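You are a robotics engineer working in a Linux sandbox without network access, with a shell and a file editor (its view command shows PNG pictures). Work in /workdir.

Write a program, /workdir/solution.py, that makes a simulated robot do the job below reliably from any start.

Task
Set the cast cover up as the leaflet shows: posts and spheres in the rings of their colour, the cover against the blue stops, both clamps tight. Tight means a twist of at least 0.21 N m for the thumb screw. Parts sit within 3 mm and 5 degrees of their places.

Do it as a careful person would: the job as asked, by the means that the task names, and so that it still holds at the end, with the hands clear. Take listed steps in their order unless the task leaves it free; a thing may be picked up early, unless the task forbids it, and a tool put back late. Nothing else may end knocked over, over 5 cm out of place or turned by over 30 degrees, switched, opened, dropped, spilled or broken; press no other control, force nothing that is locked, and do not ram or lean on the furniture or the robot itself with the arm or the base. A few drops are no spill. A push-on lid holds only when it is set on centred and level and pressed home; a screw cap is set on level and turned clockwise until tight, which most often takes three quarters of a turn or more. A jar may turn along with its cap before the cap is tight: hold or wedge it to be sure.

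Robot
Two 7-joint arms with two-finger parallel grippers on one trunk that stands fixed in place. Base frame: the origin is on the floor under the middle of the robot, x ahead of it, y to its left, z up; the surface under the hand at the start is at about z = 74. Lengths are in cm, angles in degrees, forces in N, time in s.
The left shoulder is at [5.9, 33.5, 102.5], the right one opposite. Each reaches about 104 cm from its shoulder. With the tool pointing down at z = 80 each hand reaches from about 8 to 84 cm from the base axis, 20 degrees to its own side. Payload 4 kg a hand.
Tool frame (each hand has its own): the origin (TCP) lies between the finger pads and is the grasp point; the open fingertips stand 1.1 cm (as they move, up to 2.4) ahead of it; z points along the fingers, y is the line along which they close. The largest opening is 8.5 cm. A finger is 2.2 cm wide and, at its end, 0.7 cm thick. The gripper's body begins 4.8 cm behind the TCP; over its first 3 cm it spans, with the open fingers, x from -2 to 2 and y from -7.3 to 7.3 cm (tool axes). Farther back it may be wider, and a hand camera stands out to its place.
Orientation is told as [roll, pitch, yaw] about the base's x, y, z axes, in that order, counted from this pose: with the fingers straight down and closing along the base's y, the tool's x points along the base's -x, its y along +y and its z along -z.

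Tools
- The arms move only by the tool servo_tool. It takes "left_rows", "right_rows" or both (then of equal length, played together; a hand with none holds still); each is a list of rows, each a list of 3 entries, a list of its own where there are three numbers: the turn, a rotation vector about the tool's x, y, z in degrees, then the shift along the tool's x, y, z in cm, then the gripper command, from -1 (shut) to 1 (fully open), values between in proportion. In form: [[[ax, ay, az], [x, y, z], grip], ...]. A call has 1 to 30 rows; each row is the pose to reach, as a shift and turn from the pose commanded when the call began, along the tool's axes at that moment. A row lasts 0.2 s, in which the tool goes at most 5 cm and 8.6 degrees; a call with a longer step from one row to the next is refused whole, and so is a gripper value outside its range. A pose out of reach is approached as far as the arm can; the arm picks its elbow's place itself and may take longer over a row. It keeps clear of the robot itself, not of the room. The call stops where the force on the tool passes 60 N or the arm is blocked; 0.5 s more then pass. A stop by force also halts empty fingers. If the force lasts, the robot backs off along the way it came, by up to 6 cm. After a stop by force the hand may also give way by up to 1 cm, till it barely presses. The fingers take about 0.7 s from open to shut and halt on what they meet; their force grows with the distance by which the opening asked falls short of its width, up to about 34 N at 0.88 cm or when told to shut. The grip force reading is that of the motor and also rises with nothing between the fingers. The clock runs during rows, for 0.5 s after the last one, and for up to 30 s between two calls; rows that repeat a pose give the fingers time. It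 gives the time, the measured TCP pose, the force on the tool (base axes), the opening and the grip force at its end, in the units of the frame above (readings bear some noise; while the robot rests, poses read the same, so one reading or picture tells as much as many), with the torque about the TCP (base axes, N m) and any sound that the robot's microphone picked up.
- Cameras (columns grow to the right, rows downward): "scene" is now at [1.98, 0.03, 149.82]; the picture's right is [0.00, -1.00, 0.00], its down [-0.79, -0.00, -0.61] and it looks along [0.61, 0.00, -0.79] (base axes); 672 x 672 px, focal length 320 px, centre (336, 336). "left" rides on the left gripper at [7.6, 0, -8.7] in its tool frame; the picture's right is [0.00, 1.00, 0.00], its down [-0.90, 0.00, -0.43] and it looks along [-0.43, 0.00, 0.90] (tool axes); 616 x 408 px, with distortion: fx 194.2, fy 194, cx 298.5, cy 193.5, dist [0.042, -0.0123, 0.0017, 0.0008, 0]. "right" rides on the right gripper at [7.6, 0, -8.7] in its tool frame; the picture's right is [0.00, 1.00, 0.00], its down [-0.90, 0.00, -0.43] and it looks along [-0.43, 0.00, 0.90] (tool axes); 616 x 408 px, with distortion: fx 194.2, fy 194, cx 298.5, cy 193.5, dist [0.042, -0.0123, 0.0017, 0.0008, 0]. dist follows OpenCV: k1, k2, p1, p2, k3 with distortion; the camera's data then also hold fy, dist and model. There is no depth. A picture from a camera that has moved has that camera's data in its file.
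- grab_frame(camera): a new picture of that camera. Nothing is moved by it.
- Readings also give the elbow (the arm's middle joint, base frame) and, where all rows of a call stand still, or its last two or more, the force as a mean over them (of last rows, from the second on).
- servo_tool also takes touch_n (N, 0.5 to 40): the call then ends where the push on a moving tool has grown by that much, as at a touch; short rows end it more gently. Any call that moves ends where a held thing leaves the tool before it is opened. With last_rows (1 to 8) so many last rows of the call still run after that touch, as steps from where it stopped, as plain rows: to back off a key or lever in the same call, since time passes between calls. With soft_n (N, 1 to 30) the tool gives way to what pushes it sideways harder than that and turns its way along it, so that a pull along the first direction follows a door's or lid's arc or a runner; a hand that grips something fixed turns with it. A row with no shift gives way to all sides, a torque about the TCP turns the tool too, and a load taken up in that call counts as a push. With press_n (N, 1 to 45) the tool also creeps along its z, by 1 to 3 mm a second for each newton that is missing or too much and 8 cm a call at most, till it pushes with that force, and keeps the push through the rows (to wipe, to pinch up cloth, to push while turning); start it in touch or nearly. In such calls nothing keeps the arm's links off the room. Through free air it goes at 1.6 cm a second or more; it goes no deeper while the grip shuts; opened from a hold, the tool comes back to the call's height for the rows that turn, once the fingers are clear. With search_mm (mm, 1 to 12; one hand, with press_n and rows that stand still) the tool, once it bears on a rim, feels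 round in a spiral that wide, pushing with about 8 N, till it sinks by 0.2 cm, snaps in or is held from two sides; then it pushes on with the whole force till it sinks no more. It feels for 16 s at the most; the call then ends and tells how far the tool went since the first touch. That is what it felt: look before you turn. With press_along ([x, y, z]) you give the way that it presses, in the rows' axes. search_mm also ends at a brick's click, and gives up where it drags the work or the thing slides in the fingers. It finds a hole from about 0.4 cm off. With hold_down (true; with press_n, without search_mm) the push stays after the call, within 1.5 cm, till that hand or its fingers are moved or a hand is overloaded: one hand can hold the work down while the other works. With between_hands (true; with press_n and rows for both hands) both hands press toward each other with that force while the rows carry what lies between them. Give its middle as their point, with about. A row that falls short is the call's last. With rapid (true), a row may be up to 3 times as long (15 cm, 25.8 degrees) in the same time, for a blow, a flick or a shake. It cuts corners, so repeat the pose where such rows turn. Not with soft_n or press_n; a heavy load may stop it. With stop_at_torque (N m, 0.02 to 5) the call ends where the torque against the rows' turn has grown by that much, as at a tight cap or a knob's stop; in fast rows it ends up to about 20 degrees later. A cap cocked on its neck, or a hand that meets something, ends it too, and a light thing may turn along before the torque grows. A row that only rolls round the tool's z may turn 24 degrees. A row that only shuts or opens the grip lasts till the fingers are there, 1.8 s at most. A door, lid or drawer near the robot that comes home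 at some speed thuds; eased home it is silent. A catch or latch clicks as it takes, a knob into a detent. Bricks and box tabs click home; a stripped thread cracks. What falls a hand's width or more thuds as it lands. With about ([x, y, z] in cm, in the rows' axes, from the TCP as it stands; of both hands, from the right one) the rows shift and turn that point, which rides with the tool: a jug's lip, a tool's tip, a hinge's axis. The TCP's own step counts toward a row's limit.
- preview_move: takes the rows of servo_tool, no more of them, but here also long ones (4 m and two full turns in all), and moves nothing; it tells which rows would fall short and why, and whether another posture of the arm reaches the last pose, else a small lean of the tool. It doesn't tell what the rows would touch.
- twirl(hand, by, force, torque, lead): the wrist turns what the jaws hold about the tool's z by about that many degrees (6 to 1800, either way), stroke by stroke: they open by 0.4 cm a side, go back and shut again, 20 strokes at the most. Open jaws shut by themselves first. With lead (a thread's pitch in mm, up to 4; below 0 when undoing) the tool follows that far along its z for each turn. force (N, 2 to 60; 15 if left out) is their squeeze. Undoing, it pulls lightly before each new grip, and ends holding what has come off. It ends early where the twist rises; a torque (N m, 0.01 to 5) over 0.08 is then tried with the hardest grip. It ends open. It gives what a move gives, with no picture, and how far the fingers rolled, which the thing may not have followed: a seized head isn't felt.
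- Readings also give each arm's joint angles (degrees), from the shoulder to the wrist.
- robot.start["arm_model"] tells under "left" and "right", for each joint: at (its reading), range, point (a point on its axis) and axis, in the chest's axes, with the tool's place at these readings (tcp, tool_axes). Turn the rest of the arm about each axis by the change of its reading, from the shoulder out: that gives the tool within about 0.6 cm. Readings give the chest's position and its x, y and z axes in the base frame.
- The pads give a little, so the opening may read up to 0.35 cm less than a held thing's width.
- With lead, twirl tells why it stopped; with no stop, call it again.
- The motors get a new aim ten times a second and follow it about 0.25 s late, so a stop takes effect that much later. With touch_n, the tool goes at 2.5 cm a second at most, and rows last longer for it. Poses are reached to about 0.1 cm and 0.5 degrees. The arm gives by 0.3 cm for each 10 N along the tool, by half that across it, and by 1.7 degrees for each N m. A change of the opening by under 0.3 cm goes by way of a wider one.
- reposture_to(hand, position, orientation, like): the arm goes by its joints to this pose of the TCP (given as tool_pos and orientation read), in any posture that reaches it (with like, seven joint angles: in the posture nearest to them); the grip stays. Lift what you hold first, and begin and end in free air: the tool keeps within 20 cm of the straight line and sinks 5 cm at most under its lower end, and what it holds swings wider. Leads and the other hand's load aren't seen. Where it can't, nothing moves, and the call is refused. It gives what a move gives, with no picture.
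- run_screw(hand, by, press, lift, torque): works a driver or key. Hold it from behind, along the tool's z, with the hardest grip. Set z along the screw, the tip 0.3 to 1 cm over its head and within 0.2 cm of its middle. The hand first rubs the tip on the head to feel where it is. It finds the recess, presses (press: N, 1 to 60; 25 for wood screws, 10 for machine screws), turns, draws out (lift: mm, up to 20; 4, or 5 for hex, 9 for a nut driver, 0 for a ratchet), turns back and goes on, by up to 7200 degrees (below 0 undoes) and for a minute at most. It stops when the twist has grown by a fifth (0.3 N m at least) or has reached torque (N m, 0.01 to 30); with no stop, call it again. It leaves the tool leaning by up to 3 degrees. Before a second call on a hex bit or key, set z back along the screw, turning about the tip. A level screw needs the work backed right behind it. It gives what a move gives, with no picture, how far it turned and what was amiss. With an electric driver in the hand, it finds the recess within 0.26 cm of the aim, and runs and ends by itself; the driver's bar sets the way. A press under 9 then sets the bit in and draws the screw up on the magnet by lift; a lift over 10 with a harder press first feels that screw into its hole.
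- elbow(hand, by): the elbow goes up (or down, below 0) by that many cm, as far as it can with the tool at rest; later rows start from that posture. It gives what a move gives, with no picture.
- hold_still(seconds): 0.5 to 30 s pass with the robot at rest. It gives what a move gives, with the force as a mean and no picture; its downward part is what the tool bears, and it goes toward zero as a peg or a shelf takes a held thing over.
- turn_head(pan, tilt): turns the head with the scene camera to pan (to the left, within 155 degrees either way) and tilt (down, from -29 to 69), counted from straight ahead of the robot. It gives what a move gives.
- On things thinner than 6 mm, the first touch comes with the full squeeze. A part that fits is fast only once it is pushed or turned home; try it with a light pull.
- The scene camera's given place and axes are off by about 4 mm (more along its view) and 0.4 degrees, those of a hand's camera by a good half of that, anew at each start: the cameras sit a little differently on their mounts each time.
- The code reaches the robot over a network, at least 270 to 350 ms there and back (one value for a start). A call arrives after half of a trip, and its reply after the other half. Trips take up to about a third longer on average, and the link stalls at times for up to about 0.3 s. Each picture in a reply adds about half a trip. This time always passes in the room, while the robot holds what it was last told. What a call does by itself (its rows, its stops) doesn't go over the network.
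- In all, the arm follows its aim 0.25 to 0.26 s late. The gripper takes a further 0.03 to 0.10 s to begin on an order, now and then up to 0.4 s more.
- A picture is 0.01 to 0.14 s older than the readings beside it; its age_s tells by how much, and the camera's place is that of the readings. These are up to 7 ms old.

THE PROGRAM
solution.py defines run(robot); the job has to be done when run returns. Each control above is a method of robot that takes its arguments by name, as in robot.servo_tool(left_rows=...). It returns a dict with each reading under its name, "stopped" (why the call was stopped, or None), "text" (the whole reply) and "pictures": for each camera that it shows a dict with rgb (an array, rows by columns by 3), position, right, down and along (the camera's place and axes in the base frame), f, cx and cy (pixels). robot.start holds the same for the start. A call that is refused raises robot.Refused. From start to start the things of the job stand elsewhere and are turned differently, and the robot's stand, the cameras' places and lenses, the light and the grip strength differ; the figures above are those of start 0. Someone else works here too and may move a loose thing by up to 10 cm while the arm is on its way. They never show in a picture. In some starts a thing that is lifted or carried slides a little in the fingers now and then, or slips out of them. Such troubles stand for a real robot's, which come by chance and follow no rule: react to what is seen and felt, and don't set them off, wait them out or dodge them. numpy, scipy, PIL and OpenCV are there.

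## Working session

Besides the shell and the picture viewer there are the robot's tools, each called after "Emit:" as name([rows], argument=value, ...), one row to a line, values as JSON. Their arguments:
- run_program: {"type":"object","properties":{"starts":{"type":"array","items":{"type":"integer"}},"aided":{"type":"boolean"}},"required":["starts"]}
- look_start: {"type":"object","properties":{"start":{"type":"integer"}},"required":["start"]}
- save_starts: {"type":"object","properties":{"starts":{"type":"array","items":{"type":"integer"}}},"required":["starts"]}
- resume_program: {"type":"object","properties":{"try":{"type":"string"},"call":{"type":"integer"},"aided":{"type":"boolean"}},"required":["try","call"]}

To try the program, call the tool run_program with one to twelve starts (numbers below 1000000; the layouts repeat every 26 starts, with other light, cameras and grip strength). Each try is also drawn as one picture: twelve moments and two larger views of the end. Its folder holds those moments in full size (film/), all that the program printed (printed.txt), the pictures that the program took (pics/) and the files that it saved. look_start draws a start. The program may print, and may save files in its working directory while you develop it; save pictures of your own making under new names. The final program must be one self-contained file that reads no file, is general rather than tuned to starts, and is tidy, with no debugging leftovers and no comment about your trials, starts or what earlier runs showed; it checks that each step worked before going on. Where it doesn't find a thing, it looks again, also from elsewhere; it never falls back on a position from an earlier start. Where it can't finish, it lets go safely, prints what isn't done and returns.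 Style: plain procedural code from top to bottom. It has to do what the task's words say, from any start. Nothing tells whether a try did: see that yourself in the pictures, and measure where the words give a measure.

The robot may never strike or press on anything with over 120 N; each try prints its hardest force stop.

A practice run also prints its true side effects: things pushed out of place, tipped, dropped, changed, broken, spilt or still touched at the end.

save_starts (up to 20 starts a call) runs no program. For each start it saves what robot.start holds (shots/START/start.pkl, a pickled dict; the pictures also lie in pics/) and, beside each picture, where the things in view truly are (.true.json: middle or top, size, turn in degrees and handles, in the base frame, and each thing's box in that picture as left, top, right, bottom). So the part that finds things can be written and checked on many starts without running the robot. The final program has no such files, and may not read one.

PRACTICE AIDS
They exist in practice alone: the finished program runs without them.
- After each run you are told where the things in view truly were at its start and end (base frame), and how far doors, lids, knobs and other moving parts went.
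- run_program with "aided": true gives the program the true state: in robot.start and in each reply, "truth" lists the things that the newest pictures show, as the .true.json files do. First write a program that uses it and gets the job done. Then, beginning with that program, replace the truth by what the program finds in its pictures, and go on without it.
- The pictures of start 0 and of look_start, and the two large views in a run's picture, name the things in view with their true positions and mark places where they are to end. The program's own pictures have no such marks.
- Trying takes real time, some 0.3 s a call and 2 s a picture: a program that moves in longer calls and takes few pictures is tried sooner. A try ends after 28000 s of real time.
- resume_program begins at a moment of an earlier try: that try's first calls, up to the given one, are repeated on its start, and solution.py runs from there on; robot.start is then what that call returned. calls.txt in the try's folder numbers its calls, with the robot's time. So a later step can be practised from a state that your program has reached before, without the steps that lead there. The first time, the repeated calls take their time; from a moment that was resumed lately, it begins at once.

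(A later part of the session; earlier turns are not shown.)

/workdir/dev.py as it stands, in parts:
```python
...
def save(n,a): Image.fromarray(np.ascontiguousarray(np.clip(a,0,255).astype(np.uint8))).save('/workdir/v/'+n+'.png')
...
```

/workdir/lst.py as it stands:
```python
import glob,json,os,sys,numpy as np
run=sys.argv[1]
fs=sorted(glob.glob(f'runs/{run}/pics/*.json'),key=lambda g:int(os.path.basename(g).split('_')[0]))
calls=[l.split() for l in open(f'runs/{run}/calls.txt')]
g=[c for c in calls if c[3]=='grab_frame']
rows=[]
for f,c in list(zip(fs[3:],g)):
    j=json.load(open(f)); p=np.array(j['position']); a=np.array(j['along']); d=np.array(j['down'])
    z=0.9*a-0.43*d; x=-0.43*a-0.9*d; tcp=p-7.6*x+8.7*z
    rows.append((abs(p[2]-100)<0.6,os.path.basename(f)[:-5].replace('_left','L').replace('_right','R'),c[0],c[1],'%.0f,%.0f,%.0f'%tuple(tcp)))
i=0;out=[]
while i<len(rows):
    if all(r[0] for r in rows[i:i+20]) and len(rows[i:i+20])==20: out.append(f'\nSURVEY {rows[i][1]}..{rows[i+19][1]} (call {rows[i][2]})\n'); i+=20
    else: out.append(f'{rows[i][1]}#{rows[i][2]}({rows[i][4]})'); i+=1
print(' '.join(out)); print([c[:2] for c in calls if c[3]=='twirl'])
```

```bash
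cd /workdir && for r in 027_start819 027_start882 026_start734; do echo "=== $r"; python lst.py $r; done; ls runs/027_start819; sed -n 200,204p runs/027_start819/calls.txt | cut -c1-300; for r in $(ls runs | grep -E '^02[67]_'); do echo $r $(python lst.py $r | grep -c SURVEY); done
```

```text
=== 027_start819

SURVEY 008L..041R (call 6)
 045R#37(52,-11,87) 047R#39(52,-4,87) 065R#53(58,-44,86) 067L#55(44,9,88) 070L#57(40,3,87) 083L#68(61,43,86) 086L#70(54,43,87) 088L#72(47,45,87) 102L#83(43,5,88) 103R#84(52,-11,85) 111L#91(43,5,87) 112R#92(52,-11,85) 114L#94(45,44,87) 116L#96(51,44,87) 127L#105(51,5,88) 128R#106(56,-12,85) 135L#112(51,5,87) 136R#113(56,-12,85) 139L#115(35,10,86) 141L#117(34,16,86) 
SURVEY 159L..190R (call 133)
 193L#163(45,20,86) 195L#165(38,20,86) 210L#179(48,45,86) 214L#182(55,52,84) 216L#184(47,51,85) 228L#195(48,-2,88) 229R#196(56,-19,85) 236L#203(53,4,82) 237R#204(56,-19,85) 241L#207(41,36,87) 243L#209(40,43,86) 253L#218(43,5,88) 254R#219(52,-11,85) 259L#224(43,5,90) 260R#225(52,-11,85) 262L#227(36,17,86) 264L#229(32,11,86) 274L#238(51,5,87) 275R#239(56,-12,85) 282L#245(50,4,89) 283R#246(56,-12,85) 286L#249(48,48,81) 288L#251(41,51,81) 301L#263(48,-1,87) 302R#264(56,-18,85) 309L#271(50,3,87) 310R#272(56,-18,85) 313L#274(54,34,89) 315L#276(47,36,89) 324L#285(43,9,90) 325R#286(52,-7,86) 333L#293(43,9,89) 334R#294(52,-7,86) 336L#296(55,12,88) 338L#298(51,17,89) 347L#307(55,5,89) 348R#308(60,-13,85) 354L#313(55,5,89) 355R#314(60,-13,85) 357L#316(49,16,89) 359L#318(42,17,89) 368L#327(55,-3,90) 369R#328(60,-20,85) 377L#335(55,-3,89) 378R#336(60,-20,85) 380L#338(65,24,88) 382L#340(59,28,87) 392L#349(47,1,88) 393R#350(57,-14,85) 402L#359(47,1,93) 403R#360(57,-14,85) 406R#363(39,-6,88) 408R#365(32,-7,88) 419L#375(51,6,86) 420R#376(47,-11,90) 426L#382(51,6,86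) 427R#383(47,-11,89) 429R#385(56,-46,88) 431R#387(49,-47,89) 444L#399(47,31,85) 445R#400(47,13,90) 452L#407(47,31,85) 453R#408(46,13,90) 455R#410(61,-36,86) 457R#412(61,-44,85) 467L#421(56,5,85) 468R#422(47,-9,87) 474L#428(56,5,85) 475R#429(47,-12,91) 477L#431(66,38,86) 479L#433(61,43,86) 490L#443(47,11,87) 491R#444(56,-3,85) 498L#451(47,12,92) 499R#452(56,-3,85) 501R#454(61,-14,85) 503R#456(67,-12,85) 514L#466(56,8,89) 515R#467(47,-8,93) 523L#475(56,8,89) 524R#476(49,-15,90) 529R#480(56,-33,85) 533R#484(50,-31,85) 545R#496(53,-41,86) 548R#499(57,-54,84) 550R#501(50,-53,83) 562L#512(51,27,89) 563R#513(47,8,94) 572L#522(51,27,89) 573R#523(51,3,92) 588L#535(56,9,85) 589R#536(47,-7,94) 603L#548(47,9,94) 604R#549(56,-7,85) 606R#551(37,-31,89) 608R#553(40,-37,89) 619L#563(48,5,86) 620R#564(39,-11,90) 626L#570(48,5,86) 627R#571(40,-11,90) 629R#573(46,-26,90) 631R#575(46,-32,90) 641L#585(60,6,86) 642R#586(55,-11,91) 648L#592(60,6,87) 649R#593(56,-11,90) 651R#595(52,-11,89) 653R#597(51,-19,89) 666L#609(50,30,86) 667R#610(55,13,91) 674L#617(50,30,86) 675R#618(54,12,89) 677R#620(28,-9,89) 679R#622(33,-14,89) 689L#632(39,31,87) 690R#633(39,13,91) 695L#638(39,31,87) 696R#639(37,13,89) 
SURVEY 703L..731R (call 645)
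 735L#677(36,-4,88) 737L#679(39,-11,88) 
SURVEY 763L..792R (call 703)
 795L#734(38,-14,88) 797L#736(38,-7,88) 810L#749(51,23,85) 812L#751(54,18,88) 814L#753(47,18,88) 
SURVEY 838L..867R (call 775)
 869L#805(47,21,88) 871L#807(53,16,88) 883L#819(51,29,85) 885R#821(40,-12,91) 887R#823(47,-12,91) 899R#835(56,-43,85) 901L#837(54,12,92) 903L#839(47,12,92) 918L#854(62,39,86) 921L#856(43,7,93) 923L#858(47,1,93) 932L#867(47,1,89) 933R#868(57,-15,85) 943L#878(47,1,93) 944R#879(57,-14,85) 946L#881(62,33,86) 948L#883(62,39,86) 957L#892(47,11,87) 958R#893(56,-3,85) 963L#898(47,12,91) 964R#899(56,-3,85) 966R#901(56,-36,85) 968R#903(56,-43,85) 978L#913(56,5,85) 979R#914(47,-9,87) 986L#921(56,5,85) 987R#922(47,-12,91) 989L#924(50,16,85) 991L#926(51,23,86) 1002L#936(48,10,93) 1003R#937(56,-7,89) 1010L#944(54,15,89) 1011R#945(56,-7,89) 1013L#947(50,24,85) 1015L#949(50,32,86) 1027L#961(46,-7,93) 1028R#962(47,-25,89) 1037L#971(38,-5,89) 1038R#972(47,-25,89) 1050L#983(47,9,94) 1051R#984(56,-7,85) 1065L#996(56,9,85) 1066R#997(47,-7,94) 
SURVEY 1072L..1100R (call 1003)

[['529', '1071.8'], ['530', '1144.0'], ['531', '1184.0'], ['542', '1268.5'], ['543', '1341.5'], ['544', '1391.0'], ['693', '1740.0'], ['694', '1808.5'], ['695', '1876.4'], ['765', '2078.0'], ['766', '2146.2'], ['767', '2214.1'], ['977', '2675.0'], ['978', '2734.9'], ['979', '2798.9'], ['990', '2882.4'], ['991', '2942.4'], ['992', '2996.9']]
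=== 027_start882

SURVEY 008L..041R (call 6)
 044R#36(53,-4,87) 046R#38(55,3,87) 063R#51(57,-32,86) 065L#53(66,31,87) 067L#55(67,24,87) 081L#65(61,15,88) 082R#66(43,15,85) 090L#73(61,17,87) 091R#74(43,15,85) 094L#76(39,34,86) 096L#78(39,41,86) 110L#90(60,59,86) 114L#93(60,49,84) 116L#95(55,54,85) 128L#105(57,9,88) 129R#106(62,-11,85) 137L#113(59,16,83) 138R#114(62,-11,85) 141L#117(70,11,86) 144L#119(72,18,86) 
SURVEY 161L..191R (call 134)
 195R#165(77,8,83) 197R#167(71,10,83) 211R#180(63,-41,86) 213R#182(55,-47,84) 215R#184(62,-47,85) 229L#196(58,32,85) 230R#197(54,13,88) 237L#204(58,32,85) 238R#205(56,6,83) 240L#207(50,21,86) 242L#209(43,21,86) 255L#221(53,15,88) 256R#222(57,-3,85) 264L#229(53,15,89) 265R#230(57,-3,85) 267L#232(72,22,86) 269L#234(73,29,86) 281L#245(60,15,87) 282R#246(61,-3,85) 291L#254(57,15,89) 292R#255(61,-3,85) 298L#261(54,40,89) 299R#262(54,-19,88) 301L#264(34,24,91) 302R#265(29,-19,91) 305L#267(29,41,91) 306R#268(34,-2,91) 308L#270(37,60,91) 309R#271(47,-6,91) 311L#273(46,43,92) 312R#274(64,0,89) 314L#276(65,60,89) 315R#277(59,-15,90) 317L#279(71,45,88) 318R#280(71,-23,88) 320L#282(60,37,90) 321R#283(65,-37,89) 323L#285(64,22,89) 324R#286(46,-21,91) 326L#288(46,28,91) 327R#289(37,-38,92) 331L#292(44,21,87) 333L#294(44,28,86) 344L#305(61,15,88) 345R#306(65,-3,85) 353L#313(61,15,89) 354R#314(65,-3,85) 357R#317(71,8,85) 359R#319(67,14,85) 372R#331(54,-41,86) 375R#334(46,-51,81) 377R#336(53,-51,81) 387L#345(57,25,85) 388R#346(55,7,87) 
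SURVEY 399L..428R (call 356)
 430L#386(73,19,86) 432L#388(72,12,86) 444L#399(57,7,87) 445R#400(61,-11,85) 452L#407(57,10,89) 453R#408(61,-11,85) 455L#410(59,21,89) 457L#412(62,27,89) 468L#422(65,15,90) 469R#423(65,-3,86) 476L#430(65,15,89) 477R#431(65,-3,86) 479L#433(44,60,85) 481L#435(51,61,85) 
SURVEY 496L..524R (call 449)
 527L#479(44,26,85) 529L#481(44,34,85) 538L#490(54,21,88) 539R#491(58,2,85) 546L#498(58,27,82) 547R#499(58,2,85) 549L#501(60,32,85) 551L#503(64,36,85) 565L#516(63,6,89) 566R#517(65,-11,85) 573L#524(56,2,84) 574R#525(65,-11,85) 577L#528(62,40,87) 579L#530(68,45,87) 589L#539(57,11,89) 590R#540(58,-7,85) 601L#551(56,12,93) 602R#552(58,-7,85) 606R#556(56,-5,89) 608R#558(63,-6,88) 618L#567(61,16,85) 619R#568(57,-1,90) 626L#575(61,16,85) 627R#576(55,-1,89) 629R#578(56,-12,86) 631R#580(50,-12,86) 641L#590(52,41,86) 642R#591(56,23,90) 648L#597(52,41,86) 649R#598(52,22,88) 654R#602(57,-25,86) 656R#604(57,-32,86) 668L#616(62,17,85) 669R#617(57,1,87) 676L#624(62,17,85) 677R#625(57,1,92) 680R#628(52,-20,85) 682R#630(45,-21,85) 693L#640(52,41,85) 694R#641(57,22,88) 701L#648(52,41,85) 702R#649(56,17,91) 705L#652(50,23,92) 707L#654(57,24,92) 718L#664(57,21,87) 719R#665(62,6,85) 726L#672(57,23,91) 727R#673(62,6,85) 729R#675(73,-23,84) 731R#677(79,-26,83) 740L#686(62,21,89) 741R#687(58,2,94) 749L#695(62,21,89) 750R#696(59,-4,91) 753R#699(73,-7,86) 755R#701(76,-1,86) 770R#715(62,-34,86) 774R#719(53,-26,85) 776R#721(53,-33,85) 787L#732(57,37,88) 788R#733(57,18,93) 798L#742(57,37,88) 799R#743(59,11,91) 814L#756(57,3,94) 815R#757(57,-15,85) 828L#769(57,19,94) 829R#770(57,1,88) 831R#772(50,-16,90) 833R#774(51,-23,90) 842L#783(54,16,87) 843R#784(49,-1,91) 850L#790(54,16,87) 851R#791(49,-1,90) 853R#793(57,-17,90) 855R#795(53,-23,90) 865L#805(65,17,87) 866R#806(65,-1,91) 873L#813(65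,17,87) 
SURVEY 874R..938R (call 814)
 940L#879(67,24,89) 941R#880(53,-23,91) 943L#882(54,29,91) 944R#883(45,-40,92) 946L#885(44,13,87) 948L#887(43,20,87) 959L#897(48,22,90) 960R#898(54,6,86) 967L#905(42,16,84) 968R#906(54,6,86) 970R#908(62,-7,85) 972R#910(56,-11,85) 984R#922(54,-30,86) 988R#926(47,-42,83) 990R#928(54,-42,83) 1008L#944(60,40,86) 1009R#945(64,22,90) 1017L#952(60,40,86) 1018R#953(58,21,87) 1024L#959(54,40,88) 1025R#960(54,-18,89) 1027L#962(34,24,91) 1028R#963(28,-19,91) 1030L#965(28,41,91) 1031R#966(34,-2,91) 1033L#968(37,60,91) 1034R#969(47,-5,91) 1036L#971(46,43,92) 1037R#972(64,-0,90) 1039L#974(65,59,89) 1040R#975(60,-15,89) 1042L#977(70,44,89) 1043R#978(71,-23,89) 1045L#980(60,37,90) 1046R#981(65,-37,89) 1048L#983(64,22,89) 1049R#984(46,-22,92) 1051L#986(46,27,92) 1052R#987(38,-38,91)
[['750', '1499.7'], ['751', '1571.7'], ['752', '1622.5'], ['763', '1703.9'], ['764', '1775.7'], ['765', '1834.5']]
=== 026_start734

SURVEY 008L..041R (call 6)
 044L#36(59,50,87) 046L#38(66,52,87) 060L#49(61,10,88) 061R#50(66,-7,85) 069L#56(61,10,87) 070R#57(66,-7,85) 073L#59(48,41,87) 075L#61(46,48,87) 085L#69(53,10,88) 086R#70(58,-8,85) 092L#75(53,10,87) 093R#76(58,-8,85) 095L#78(60,21,87) 098L#80(64,26,87) 109L#89(57,2,88) 110R#90(61,-16,85) 119L#98(57,2,87) 120R#99(61,-16,85) 124L#102(66,43,86) 126L#104(59,46,86) 140L#116(61,10,87) 141R#117(66,-8,85) 148L#124(61,10,89) 149R#125(66,-8,85) 152L#127(38,18,87) 154L#129(40,25,86) 164L#138(53,10,87) 165R#139(58,-7,85) 171L#144(53,10,90) 172R#145(58,-8,85) 175R#148(42,12,86) 178R#150(42,19,86) 190R#161(55,-40,86) 193R#164(48,-49,81) 195R#166(55,-49,81) 204L#174(62,20,85) 205R#175(56,3,87) 213L#182(62,20,85) 214R#183(52,7,88) 216L#185(63,34,89) 218L#187(56,34,89) 229L#197(53,14,90) 230R#198(57,-3,86) 236L#203(53,14,89) 237R#204(57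,-3,86) 239L#206(50,38,89) 241L#208(56,42,88) 250L#216(65,10,90) 251R#217(65,-8,86) 256L#222(64,9,89) 257R#223(65,-8,86) 260L#225(65,24,86) 262L#227(65,31,86) 275L#239(59,47,86) 278L#242(61,39,85) 280L#244(56,44,85) 
SURVEY 295L..324R (call 258)
 327L#288(56,40,85) 329L#290(51,45,85) 338L#299(65,4,90) 339R#300(60,-16,86) 345L#305(65,12,85) 346R#306(60,-16,86) 348L#308(73,29,87) 350L#310(71,36,87) 359L#319(56,6,89) 360R#320(62,-11,85) 371L#330(55,5,92) 372R#331(62,-11,85) 375R#334(48,-9,88) 377R#336(41,-10,88) 389L#347(61,11,85) 390R#348(57,-6,89) 397L#355(61,11,85) 398R#356(56,-6,88) 400R#358(58,-7,88) 402R#360(56,-14,88) 413L#370(52,35,85) 414R#371(57,18,89) 420L#377(52,35,85) 421R#378(54,15,87) 423R#380(72,-25,85) 425R#382(78,-29,85) 436L#392(52,35,85) 437R#393(57,14,87) 442L#398(52,35,85) 443R#399(57,10,90) 446L#402(67,9,85) 448L#404(74,9,85) 
SURVEY 461L..490R (call 416)
 492L#446(66,8,85) 494L#448(74,9,85) 506L#459(57,-2,87) 507R#460(61,-23,85) 514L#467(57,3,90) 515R#468(61,-23,85) 517R#470(68,-14,86) 520R#473(71,-8,86) 
SURVEY 534L..563R (call 486)
 565R#516(63,-18,86) 567R#518(60,-12,86) 580R#530(62,-40,86) 583R#533(55,-49,84) 585R#535(61,-49,83) 594L#544(62,15,89) 595R#545(57,-3,93) 602L#552(62,15,89) 603R#553(57,-9,92) 606R#555(62,-15,85) 610R#559(68,-12,82) 622R#571(53,-35,84) 625R#574(46,-49,84) 627R#576(53,-49,84) 
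SURVEY 640L..668R (call 588)
 671R#618(43,-44,85) 673R#620(39,-38,85) 685R#632(46,-38,85) 
SURVEY 691L..720R (call 638)
 722R#668(47,-52,83) 724R#670(41,-48,83) 
SURVEY 737L..766R (call 683)
 768R#713(41,-36,85) 770R#715(48,-36,85) 778L#723(57,32,89) 779R#724(57,13,93) 787L#731(57,32,89) 788R#732(59,6,90) 801L#743(57,16,85) 802R#744(57,-2,94) 815L#756(57,14,94) 816R#757(57,-4,88) 818R#759(62,-25,90) 820R#761(56,-30,90) 833L#773(65,12,86) 834R#774(65,-6,91) 840L#780(65,12,86) 841R#781(63,-6,89) 843R#783(44,-13,90) 845R#785(42,-19,90) 856L#796(54,11,86) 857R#797(49,-6,91) 863L#803(54,11,86) 864R#804(49,-6,90) 866R#806(51,-4,89) 868R#808(50,-11,89) 877L#817(44,35,86) 878R#818(49,18,91) 884L#824(44,35,86) 885R#825(48,17,89) 887R#827(63,-25,87) 889R#829(65,-19,87) 901L#840(60,35,86) 902R#841(65,16,91) 907L#846(60,35,86) 908R#847(65,9,85) 
SURVEY 914L..942R (call 853)

[['737', '1512.2'], ['738', '1571.9'], ['739', '1626.3'], ['750', '1710.5'], ['751', '1769.8'], ['752', '1834.5']]
calls.txt
film
film.png
pics
printed.txt
solution.py
200 395.2 s servo_tool
201 397.0 s servo_tool
202 398.3 s servo_tool
203 398.7 s grab_frame
204 399.3 s grab_frame
026_start598 3
026_start644 5
026_start678 4
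026_start706 2
026_start734 8
026_start763 4
027_start792 2
027_start819 6
027_start850 2
027_start882 5
027_start892 4
027_start915 3
```

View /workdir/runs/027_start819/film.png

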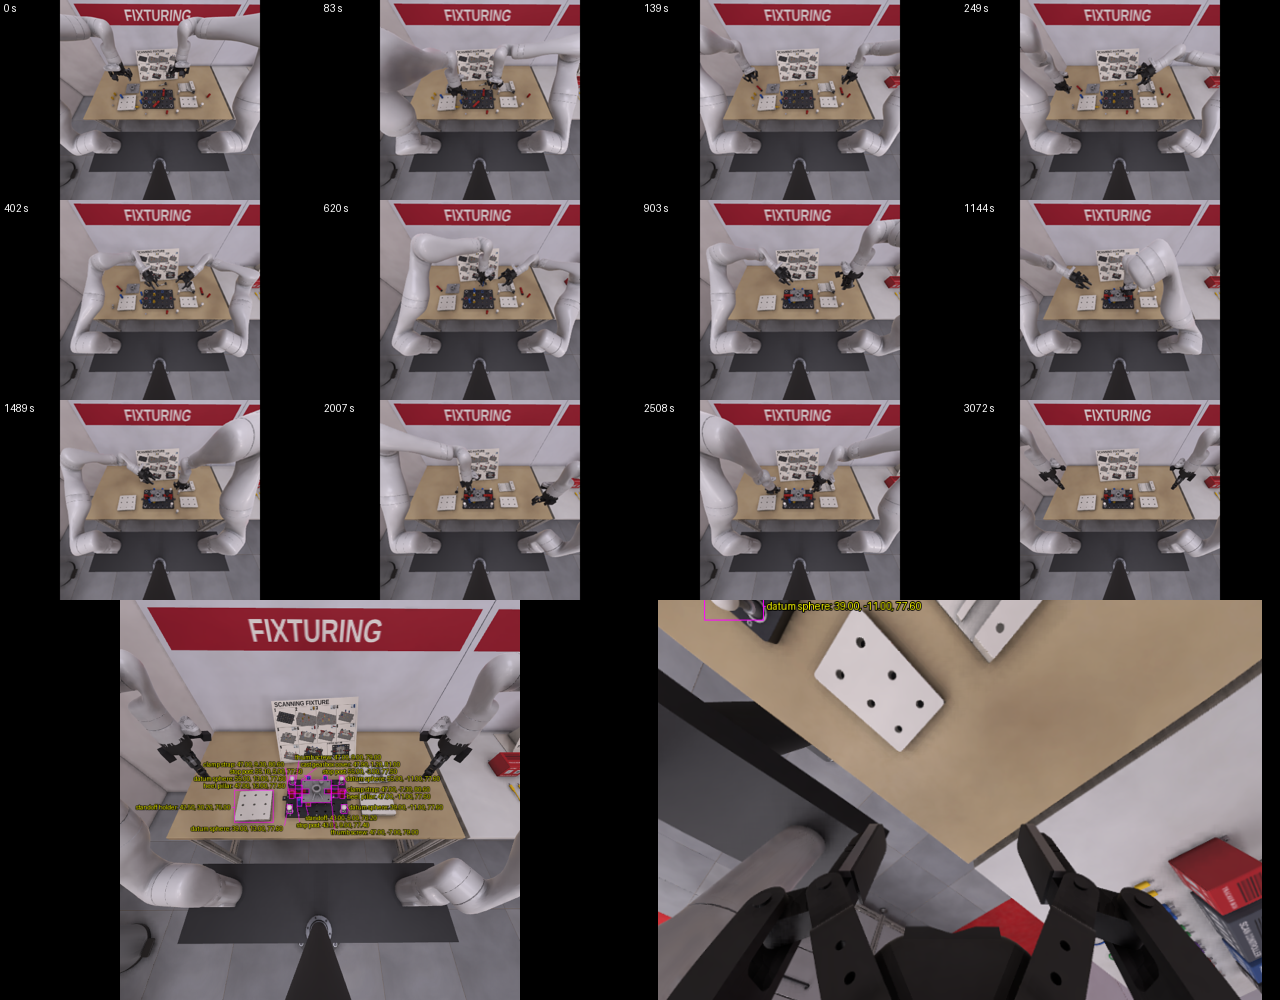

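```bash
cd /workdir && grep -n '^def ' solution.py | tail -50; sed -n '/^def run/,$p' solution.py
```

```text
1357:def plan_drag(thing):
1377:def goals_for(thing):
1384:def next_plan(kind):
1421:def hands_apart(poses, other):
1427:def carried(hand):
1435:def route(hand, target):
1456:def pose_error(hand, target):
1460:def touching(hand):
1464:def settle(hand, target, tries=3, within=0.08):
1474:def travel(hand, poses, target):
1483:def home(hand):
1487:def blocked(hand, poses):
1493:def go(hand, target, first=True):
1517:def reposture(hand, angles):
1525:def unwind(hand):
1542:def snap(hand):
1546:def survey(middle):
1564:def revise(things, views):
1584:def search():
1594:def inspect(thing, hand, stance):
1610:def watch(hand, point, poses):
1632:def set_fingers(hand, opening):
1637:def holding():
1645:def withdraw(hand, opening):
1652:def reach_for(hand, pose, opening):
1665:def centred(grip, kind, width):
1676:def pick_up(plan):
1697:def turn_screw(screw, **twirl):
1715:def measure_grip():
1732:def stance_at(goal, near):
1745:def above(pose):
1753:def press_down(hand, force, way=0 * X, **options):
1757:def push_in(hand, pose, kind):
1770:def push_screw_in(hand, pose):
1789:def slide_to_stops(hand, pose):
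1803:def lay_down(hand, pose):
1810:def set_down(goal, pose):
1843:def put_aside():
1861:def move_part(plan):
1882:def drag(plan):
1893:def tighten(screw):
1908:def find_everything():
1928:def next_step():
1935:def slack_screws():
1939:def left_to_do():
1944:def count_lost():
1948:def count_done():
1952:def advance(kind):
1962:def work():
1976:def run(robot):
def run(robot):
    start = robot.start
    S.clear()
    S.update(robot=robot, now=start, arms=start['arm_model'], chest=start['chest position'],
             plate=None, things=[], load=None, failures=[], forgotten=[], surveys=0, idle=0, hand='left', tan={},
             opening=dict.fromkeys(HANDS, FULL_OPENING), mounts={name: np.eye(4) for name in start['pictures']},
             shoulder={hand: np.add(start['chest position'], start['arm_model'][hand]['point'][1]) for hand in HANDS})
    if not find_everything():
        print('Not done: the fixture plate was not found.')
        return
    try:
        work()
    except Exception as error:
        print(f'The work was broken off by {error!r}.')
    if holding():
        put_aside()
    for hand in HANDS:
        go(hand, home(hand))
    print('Not done: ' + ', '.join(left_to_do()) + '.' if left_to_do() else 'Done.')
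```

```bash
cd /workdir && sed -n 1893,1975p solution.py; python - <<'E'
from PIL import Image, ImageDraw
import glob
run='runs/027_start819/pics/'
ids=['689_left','696_right','735_left','737_left','795_left','812_left','871_left','885_right','901_left','921_left','943_left','989_left']
W,H=616,408
im=Image.new('RGB',(W*3,H*4))
for i,n in enumerate(ids):
    p=Image.open(run+n+'.png').convert('RGB'); ImageDraw.Draw(p).text((5,5),n,fill=(255,255,0))
    im.paste(p,((i%3)*W,(i//3)*H))
im.save('/tmp/m819.png')
E
```

```text
def tighten(screw):
    """Turns the thumb screw in; tells whether it resists with the twist asked for and is seen down on its strap."""
    hand, stopped = turn_screw(screw, by=1800, lead=1.25, torque=TIGHTENING_TORQUE)
    place = min(places('screw'), key=lambda place: norm(place - screw['pose']))
    if 'twist' in stopped:
        screw.update(seated('screw', shift(0.3 * Z) @ place))
        watched = watch(hand, place[:3, 3], [tool(hand)])
        revise([screw], [prepare(snap(camera)) for camera in (HANDS if watched else [hand])])
    screw['tight'] = 'twist' in stopped and screw['pose'][2, 3] - place[2, 3] < 0.45
    screw['faults'] = screw.get('faults', 0) + (not screw['tight'])
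    return screw['tight']


# ---------------------------------------------------------------- the job

def find_everything():
    """Finds the plate, calibrates the cameras on it and finds the things; tells whether the plate was found."""
    first = [make_view(name, picture) for name, picture in S['now']['pictures'].items()]
    place = find_plate(first)
    for _ in range(3):
        views = survey((46, 0) if place is None else place)
        place = find_plate(views) if place is None else place
        S['plate'] = None if place is None else calibrate(views + [view for view in first if view['name'] in HANDS], place)
        if S['plate'] is not None:
            break
        place = None
    else:
        return False
    S['table'], S['things'] = S['plate'][2, 3] - PLATE_THICKNESS, [{'kind': 'plate', 'pose': S['plate']}]
    S['edges'] = np.array([[-19, -55], [40, 55]])  # the stretch that the survey covers, until the edges are found in it
    S['edges'] = find_table_edges([prepare(view) for view in views])
    find_missing([prepare(view) for view in views])
    return True


def next_step():
    """The kind of part that the leaflet's first unfinished step is about, or None."""
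    for kind in PLACES:
        if open_places(kind) or (kind == 'screw' and slack_screws()):
            return kind


def slack_screws():
    return [thing for thing in S['things'] if thing['kind'] == 'screw' and placed(thing) and not thing.get('tight')]


def left_to_do():
    counts = [(len(open_places(kind)), f'{kind} to set') for kind in PLACES] + [(len(slack_screws()), 'screw to tighten')]
    return [f'{count} {job}' for count, job in counts if count]


def count_lost():
    return sum(map(missing, (*COUNTS, *FIXTURES)))


def count_done():
    return sum(placed(thing) + thing.get('tight', False) for thing in S['things'])


def advance(kind):
    """Makes one move on this step; tells whether nothing went amiss."""
    if not open_places(kind):
        return tighten(slack_screws()[0])
    plan = next_plan(kind)
    if 'way' in plan:
        drag(plan)
    return 'goal' in plan and move_part(plan)


def work():
    """Goes from move to move, with a new survey whenever something is amiss and as the last check."""
    if count_lost():
        search()
    for _ in range(90):
        kind, lost, done = next_step(), count_lost(), count_done()
        smooth = kind is not None and advance(kind)
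        S['idle'] = 0 if count_done() > done else S['idle'] + 1
        if not smooth or count_lost() > lost:
            search()
            if next_step() is None or S['idle'] > 16:
                return
```

View /tmp/m819.png

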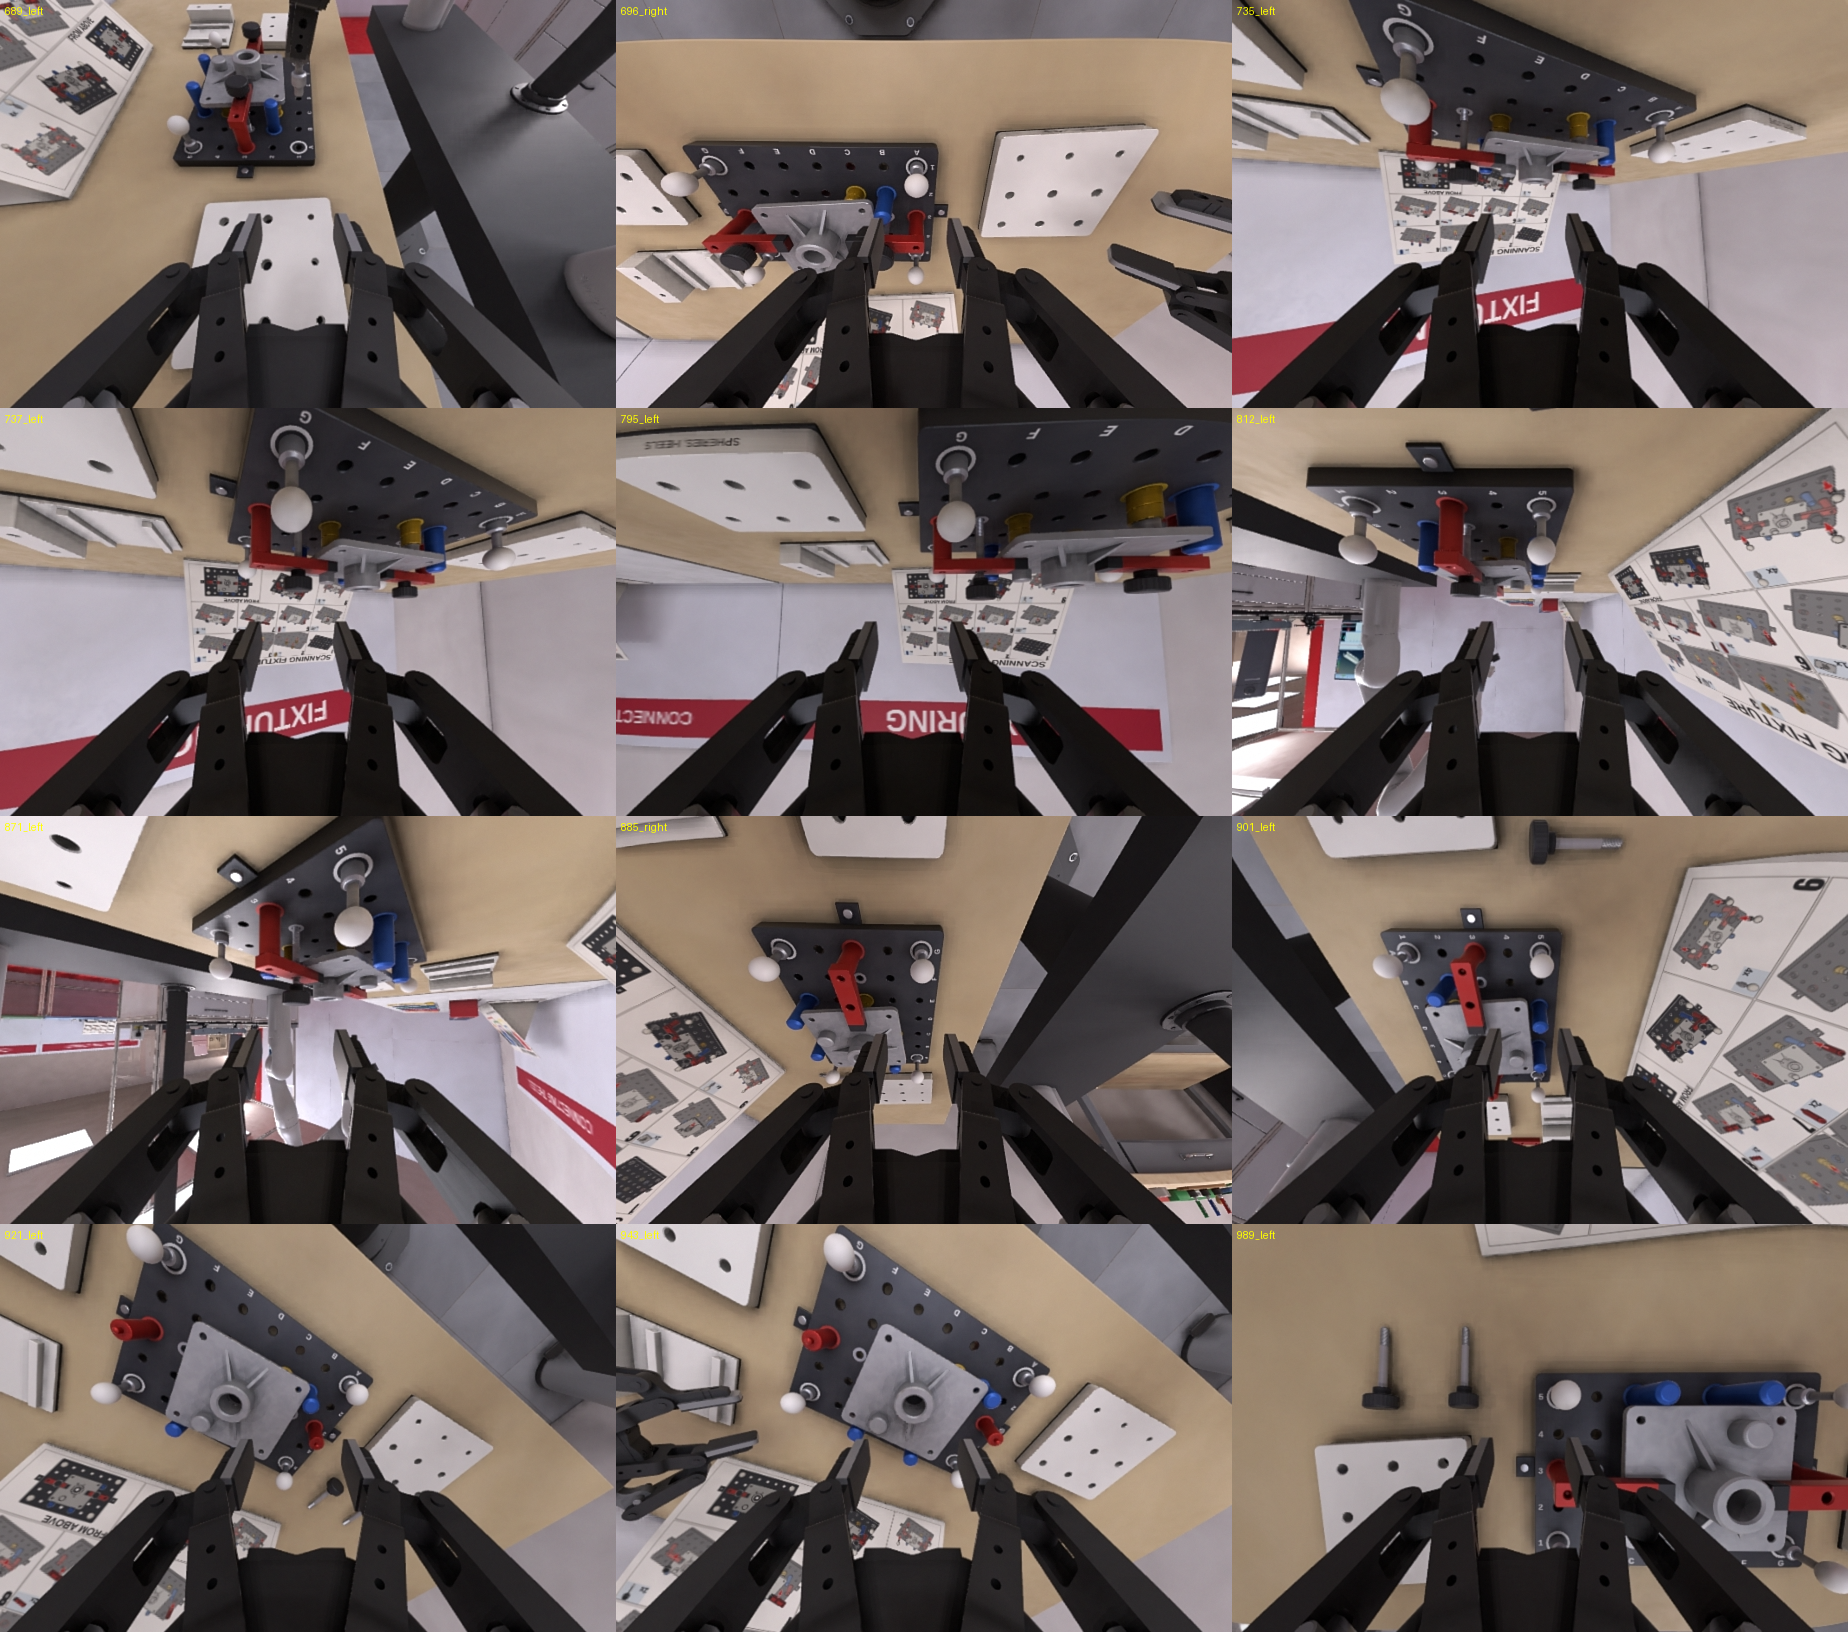

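```bash
cd /workdir; ls -t *.py | head -20; ls -ld --time-style=full-iso runs/02[4-7]_* | awk '{print $7,$9}'; sed -n 1542,1630p solution.py; grep -n 'def placed' -A22 solution.py; grep -n 'def open_places' -A10 solution.py
```

```text
solution.py
p10.py
p9.py
p8.py
p7.py
p6.py
p5.py
p4.py
lst.py
p3.py
p2.py
p1.py
fin.py
w14.py
w13.py
w12.py
w11.py
w10.py
w8.py
w9.py
13:47:39.996515745 runs/024_start398
13:56:00.024493289 runs/024_start442
13:45:02.088522837 runs/024_start471
13:52:31.912502636 runs/024_start505
13:49:03.688511987 runs/024_start534
13:47:50.564515271 runs/024_start568
14:14:49.916442547 runs/025_start442
14:51:46.912342984 runs/026_start598
14:51:41.116343245 runs/026_start644
14:49:31.976349044 runs/026_start678
14:46:25.152357434 runs/026_start706
14:54:58.820334366 runs/026_start734
14:52:12.112341853 runs/026_start763
15:33:27.826770839 runs/027_start792
15:58:24.298703634 runs/027_start819
15:33:28.586770804 runs/027_start850
15:46:13.546736451 runs/027_start882
15:39:34.350754378 runs/027_start892
15:37:39.226759548 runs/027_start915
def snap(hand):
    return make_view(hand, call('grab_frame', camera=hand)['pictures'][hand])


def survey(middle):
    """Pictures of the whole table from both hands; each new survey stands a little elsewhere."""
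    offset = np.array([(0, 0), (4, 4), (-3, 2), (2, -2)][S['surveys'] % 4])
    S['surveys'] += 1
    views = []
    for hand in sorted(HANDS, key=lambda hand: SIDE[hand] * tool(hand)[1, 3]):
        S['opening'][hand] = FULL_OPENING
        unwind(hand)
    for pair in zip(STATIONS, [STATIONS[i] for i in RIGHT_ORDER]):
        paths = {}
        for hand, (x, y, yaw, lean) in zip(HANDS, pair):
            camera = shift(np.clip(middle[0] + x + offset[0], 36, 62 + 0.45 * lean), middle[1] + SIDE[hand] * (y + offset[1]), 100)
            paths[hand] = sweep(tool(hand), camera @ pointing_down(SIDE[hand] * yaw, lean) @ shift(-CAMERA_IN_TOOL))
        follow(paths, rest=1)
        views += [snap(hand) for hand in HANDS]
    return views


def revise(things, views):
    """Fits these things anew to the views, and forgets those that are not there any more."""
    for thing in things:
        backs = nearest_views([backdrop(view, without(thing)) for view in views], centre(thing))
        known = judged(fit(thing, backs, (4, 3, 2, 2)), backs)
        if known['outline'] <= 20:
            continue
        # Which way a pillar or a button points shows in its outline, but hardly in the area that it covers.
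        subtle = thing['kind'] in ('pillar', 'button')
        other = refit(thing, backs, margin=1.1 if subtle else 1)
        factor = 0.9 if subtle and turned_from(other, thing) else 1.15
        needed = factor * known['score'] + 0.2 if known.get('credit', 1) > 1 and not known['sunk'] else 0
        if convincing(other) and other['score'] > needed and merit_of(other) > merit_of(known) and norm(centre(other) - centre(thing)) < 3:
            thing.update({'credit': 1, **other})
        elif known['match'] < min(0, 0.15 - known['support']):
            forget(thing)
        elif convincing(known) and norm(apply(known['pose'] - thing['pose'], spine(thing['kind'])[0]), axis=1).max() > 0.12:
            thing.update(known)


def search():
    """Surveys the table anew, checks the parts that the cover doesn't hide and looks for what is missing."""
    views = [prepare(view) for view in survey(S['plate'][:2, 3])]
    S['things'] = without(*[thing for thing in loose_parts() if thing['kind'] == 'cover'])
    find_large(views)
    hidden = () if open_places('cover') else ('standoff', 'button')
    revise([thing for thing in S['things'] if thing['kind'] in PLACES and thing['kind'] not in hidden], views)
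    find_missing(views)


def inspect(thing, hand, stance):
    """Two close pictures of the thing, the last from this stance; tells whether it is still known."""
    aside = stance[:3, 1] * (1, 1, 0) * 7
    beside = min((shift(side * aside) @ stance for side in (1, -1)),
                 key=lambda pose: min(strain(hand, pose), 50) + 0.05 * norm((pose - tool(hand))[:3, 3]))
    beside = shift(Z * max(0, 1.5 - headroom(carried(hand), beside, terrain(S['things'])[TRAVEL]))) @ beside
    views = []
    for pose in beside, stance:
        go(hand, pose)
        views.append(prepare(snap(hand)))
    revise([thing, *[other for other in loose_parts() if other is not thing and spacing(thing, other) < 4]], views)
    if any(missing(kind) for kind in COUNTS):
        find_missing(views)
    return any(other is thing for other in S['things'])


def watch(hand, point, poses):
    """Sets the other hand's camera beside the point, clear of the hand's poses; tells whether it got there."""
    other, heights = OTHER[hand], terrain(S['things'])[TRAVEL]
    lowest = max(96, tool(hand)[2, 3] + 7 * holding())
    best, best_cost = None, 12
    for yaw, distance, rise in product(range(0, 360, 15), (21, 26), (0, 3)):
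        facing = pointing_down(yaw, 56)
        toward = unit(facing[:3, 2] * (1, 1, 0))
        pose = shift(*(point - distance * toward)[:2], lowest + rise) @ facing @ shift(-CAMERA_IN_TOOL)
        cost = (strain(other, pose) + 2 * (1 - abs(toward @ poses[0][:3, 1])) + 0.2 * (distance - 21) + 0.2 * rise
                + 3 * beyond(SIDE[other] * toward[1], -1, -0.5) + 0.01 * angle_between(tool(other), pose))
        if cost < best_cost and hands_apart(poses, pose) > 3.5 and headroom(carried(other), pose, heights) > 1:
            best, best_cost = pose, cost
    if best is None:
        return False
    if max(pose_error(other, best)) < 3 or go(other, best, first=False):
        return True
    return go(other, home(other), first=False) and go(other, best, first=False)


# ---------------------------------------------------------------- picking up and setting down
1277:def placed(thing):
1278-    """Whether the part is in one of its places; a clamp's parts are so only on top of what they clamp."""
1279-    kind = thing['kind']
1280-    beneath = {'strap': ['cover'], 'screw': ['cover', 'strap']}.get(kind, [])
1281-    return kind in PLACES and any(lies_at(thing, place) for place in places(kind)) and not any(map(open_places, beneath))
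1282-
1283-
1284-def loose_parts():
1285-    return [thing for thing in S['things'] if thing['kind'] in PLACES and not placed(thing)]
1286-
1287-
1288-def open_places(kind):
1289-    return [place for place in places(kind) if not any(lies_at(thing, place) for thing in S['things'] if thing['kind'] == kind)]
1290-
1291-
1292-def spacing(thing, other):
1293-    """How far apart two things are, seen from above."""
1294-    a, b = (apply(t['pose'], part_skin(t['kind']))[:, :2] for t in (thing, other))
1295-    return cKDTree(a).query(b)[0].min()
1296-
1297-
1298-def in_the_way(kind, place, margin=0.5):
1299-    return [thing for thing in loose_parts() if spacing(thing, {'kind': kind, 'pose': place}) < margin]
1288:def open_places(kind):
1289-    return [place for place in places(kind) if not any(lies_at(thing, place) for thing in S['things'] if thing['kind'] == kind)]
1290-
1291-
1292-def spacing(thing, other):
1293-    """How far apart two things are, seen from above."""
1294-    a, b = (apply(t['pose'], part_skin(t['kind']))[:, :2] for t in (thing, other))
1295-    return cKDTree(a).query(b)[0].min()
1296-
1297-
1298-def in_the_way(kind, place, margin=0.5):
```

```bash
cd /workdir && sed -n 1377,1420p solution.py; sed -n 1803,1892p solution.py
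```

```text
def goals_for(thing):
    """The open places for the thing that nothing else blocks, the nearest first."""
    kind = thing['kind']
    free = [place for place in open_places(kind) if all(other is thing for other in in_the_way(kind, place))]
    return [{'pose': place, 'hole': True} for place in sorted(free, key=lambda place: norm(place[:3, 3] - centre(thing)))]


def next_plan(kind):
    """The next move toward setting the parts of this kind: first whatever is in the way, then a part itself."""
    later = list(PLACES)[list(PLACES).index('cover') + 1:]
    blockers = [thing for place in open_places('cover') for thing in in_the_way('cover', place, 1) if thing['kind'] in later]
    blockers += [thing for place in open_places(kind) for thing in in_the_way(kind, place) if thing['kind'] != kind]
    for thing in sorted(blockers, key=lambda thing: -corners(thing)[:, 2].max()):
        plan = plan_parking(thing, [{'pose': place, 'hole': True} for place in open_places(thing['kind'])])
        plan = plan if plan['cost'] < np.inf else plan_parking(thing)
        if plan['cost'] < np.inf:
            return plan
    parts = [thing for thing in loose_parts() if thing['kind'] == kind]
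    best = {'cost': np.inf}
    for thing in sorted(parts, key=lambda thing: -SIDE[S['hand']] * centre(thing)[1]):
        best = min(best, best_move(thing, goals_for(thing), terrain(without(thing))), key=cost_of)
        if best['cost'] < 3:
            return best
    if best['cost'] > 6 + S['idle']:
        best = min([best, *[plan_parking(thing, goals_for(thing)) for thing in parts]], key=cost_of)
    if best['cost'] < 10 + S['idle']:
        return best
    for thing in parts + blockers:
        for other in sorted(loose_parts(), key=lambda other: spacing(thing, other)):
            if other is not thing and spacing(thing, other) < 6 and plan_parking(thing, absent=[other])['cost'] < min(best['cost'], 99) - 4:
                plan = plan_parking(other)
                if plan['cost'] < np.inf:
                    return plan
    for as_is, thing in product((False, True), blockers + parts):
        best = best if best['cost'] < np.inf else plan_parking(thing, as_is=as_is)
    return best if best['cost'] < np.inf else min([best, *map(plan_drag, blockers + parts)], key=cost_of)


# ---------------------------------------------------------------- travelling clear of everything

HAND_BALLS = np.array([(0, 0, -1, 5), (0, 0, -8, 7.5), (7, 0, -11, 4.5), (2, 0, -16, 7), (0, 0, -24, 6), (0, 0, -32, 7)])
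REST_POSTURE = np.array([-34.0, 10, -45, 103, 8, 69, 77])


def lay_down(hand, pose):
    if not settle(hand, shift(2 * Z) @ pose, within=0.3):
        return False
    follow({hand: [shift(-0.1 * Z) @ pose]}, step=0.4, touch_n=5)
    return holding()


def set_down(goal, pose):
    """Carries the load to the goal, lets go of it there and looks at it; tells whether it got there."""
    hand, kind = S['load']['hand'], S['load']['kind']
    for _ in range(3):
        if not go(hand, above(pose)) or not holding():
            return False
        watched = goal['hole'] and watch(hand, goal['pose'][:3, 3], [tool(hand), pose, pose @ shift(-BACK_OFF * Z)])
        if not holding():
            return False
        if watched:
            measure_grip()
        pose, opening = stance_at(goal, pose)
        if pose is None or (pose_error(hand, above(pose))[1] > 12 and not go(hand, above(pose))) or not holding():
            return False
        if not goal['hole']:
            done = lay_down(hand, pose)
        elif kind == 'cover':
            done = slide_to_stops(hand, pose)
        else:
            done = push_screw_in(hand, pose) if kind == 'screw' else push_in(hand, pose, kind)
        if not holding():
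            return False
        if done:
            height = (tool(hand) @ S['load']['grip'])[2, 3] - goal['pose'][2, 3]
            thing = seated(kind, shift(Z * height * (kind == 'screw')) @ goal['pose']) if goal['hole'] else lying(kind, goal['pose'])
            withdraw(hand, opening)
            S['things'].append(thing)
            revise([thing], [prepare(snap(camera)) for camera in (HANDS if watched else [hand])])
            return True
        follow({hand: [above(pose)]})
    return False


def put_aside():
    """Lays the load down on a free spot of the table."""
    load = S['load']
    thing = {'kind': load['kind'], 'pose': tool(load['hand']) @ load['grip']}
    for spot, _ in free_spots(terrain(S['things']), centre(thing)):
        pose = shift(spot - np.r_[centre(thing)[:2], corners(thing)[:, 2].min()]) @ tool(load['hand'])
        pose = shift(Z * max(0, S['table'] + 0.2 - apply(pose, carried(load['hand']))[:, 2].min())) @ pose
        arrived = strain(load['hand'], pose) < np.inf and go(load['hand'], above(pose))
        if not holding():
            return
        if arrived:
            break
    else:
        pose = shift(Z * (S['table'] - corners(thing)[:, 2].min())) @ tool(load['hand'])
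    follow({load['hand']: [pose]}, step=0.5, touch_n=5)
    withdraw(load['hand'], load['width'] + 1.5)


def move_part(plan):
    """Looks closely at the part, then picks it up and sets it down as planned; tells whether nothing went amiss."""
    hand, thing, goal = plan['hand'], plan['thing'], plan['goal']
    S['hand'], S['opening'][hand] = hand, plan['opening']
    if not inspect(thing, hand, plan['pick'] @ shift(-BACK_OFF * Z)):
        S['failures'].append((hand, plan['pick']))
        return True
    checked = plan_move(hand, thing, goal, terrain(without(thing)), plan['spare'], plan['pick'])
    if checked['cost'] > plan['cost'] + 2 + S['idle'] or placed(thing):
        return True
    if not pick_up(checked):
        S['failures'].append((hand, checked['pick']))
        return False
    if set_down(goal, checked['put']):
        return True
    if holding():
        S['failures'].append((hand, checked['put']))
        put_aside()
    return False


def drag(plan):
    """Presses the shut fingertips on the part and slides it; it counts as missing until it is seen again."""
    hand = plan['hand']
    if reach_for(hand, shift(0.4 * Z) @ plan['pick'], 0):
        press_down(hand, 6)
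        press_down(hand, 6, plan['way'])
        follow({hand: [tool(hand) @ shift(-BACK_OFF * Z)]})
    S['failures'].append((hand, plan['pick']))
    S['things'] = without(plan['thing'])
```

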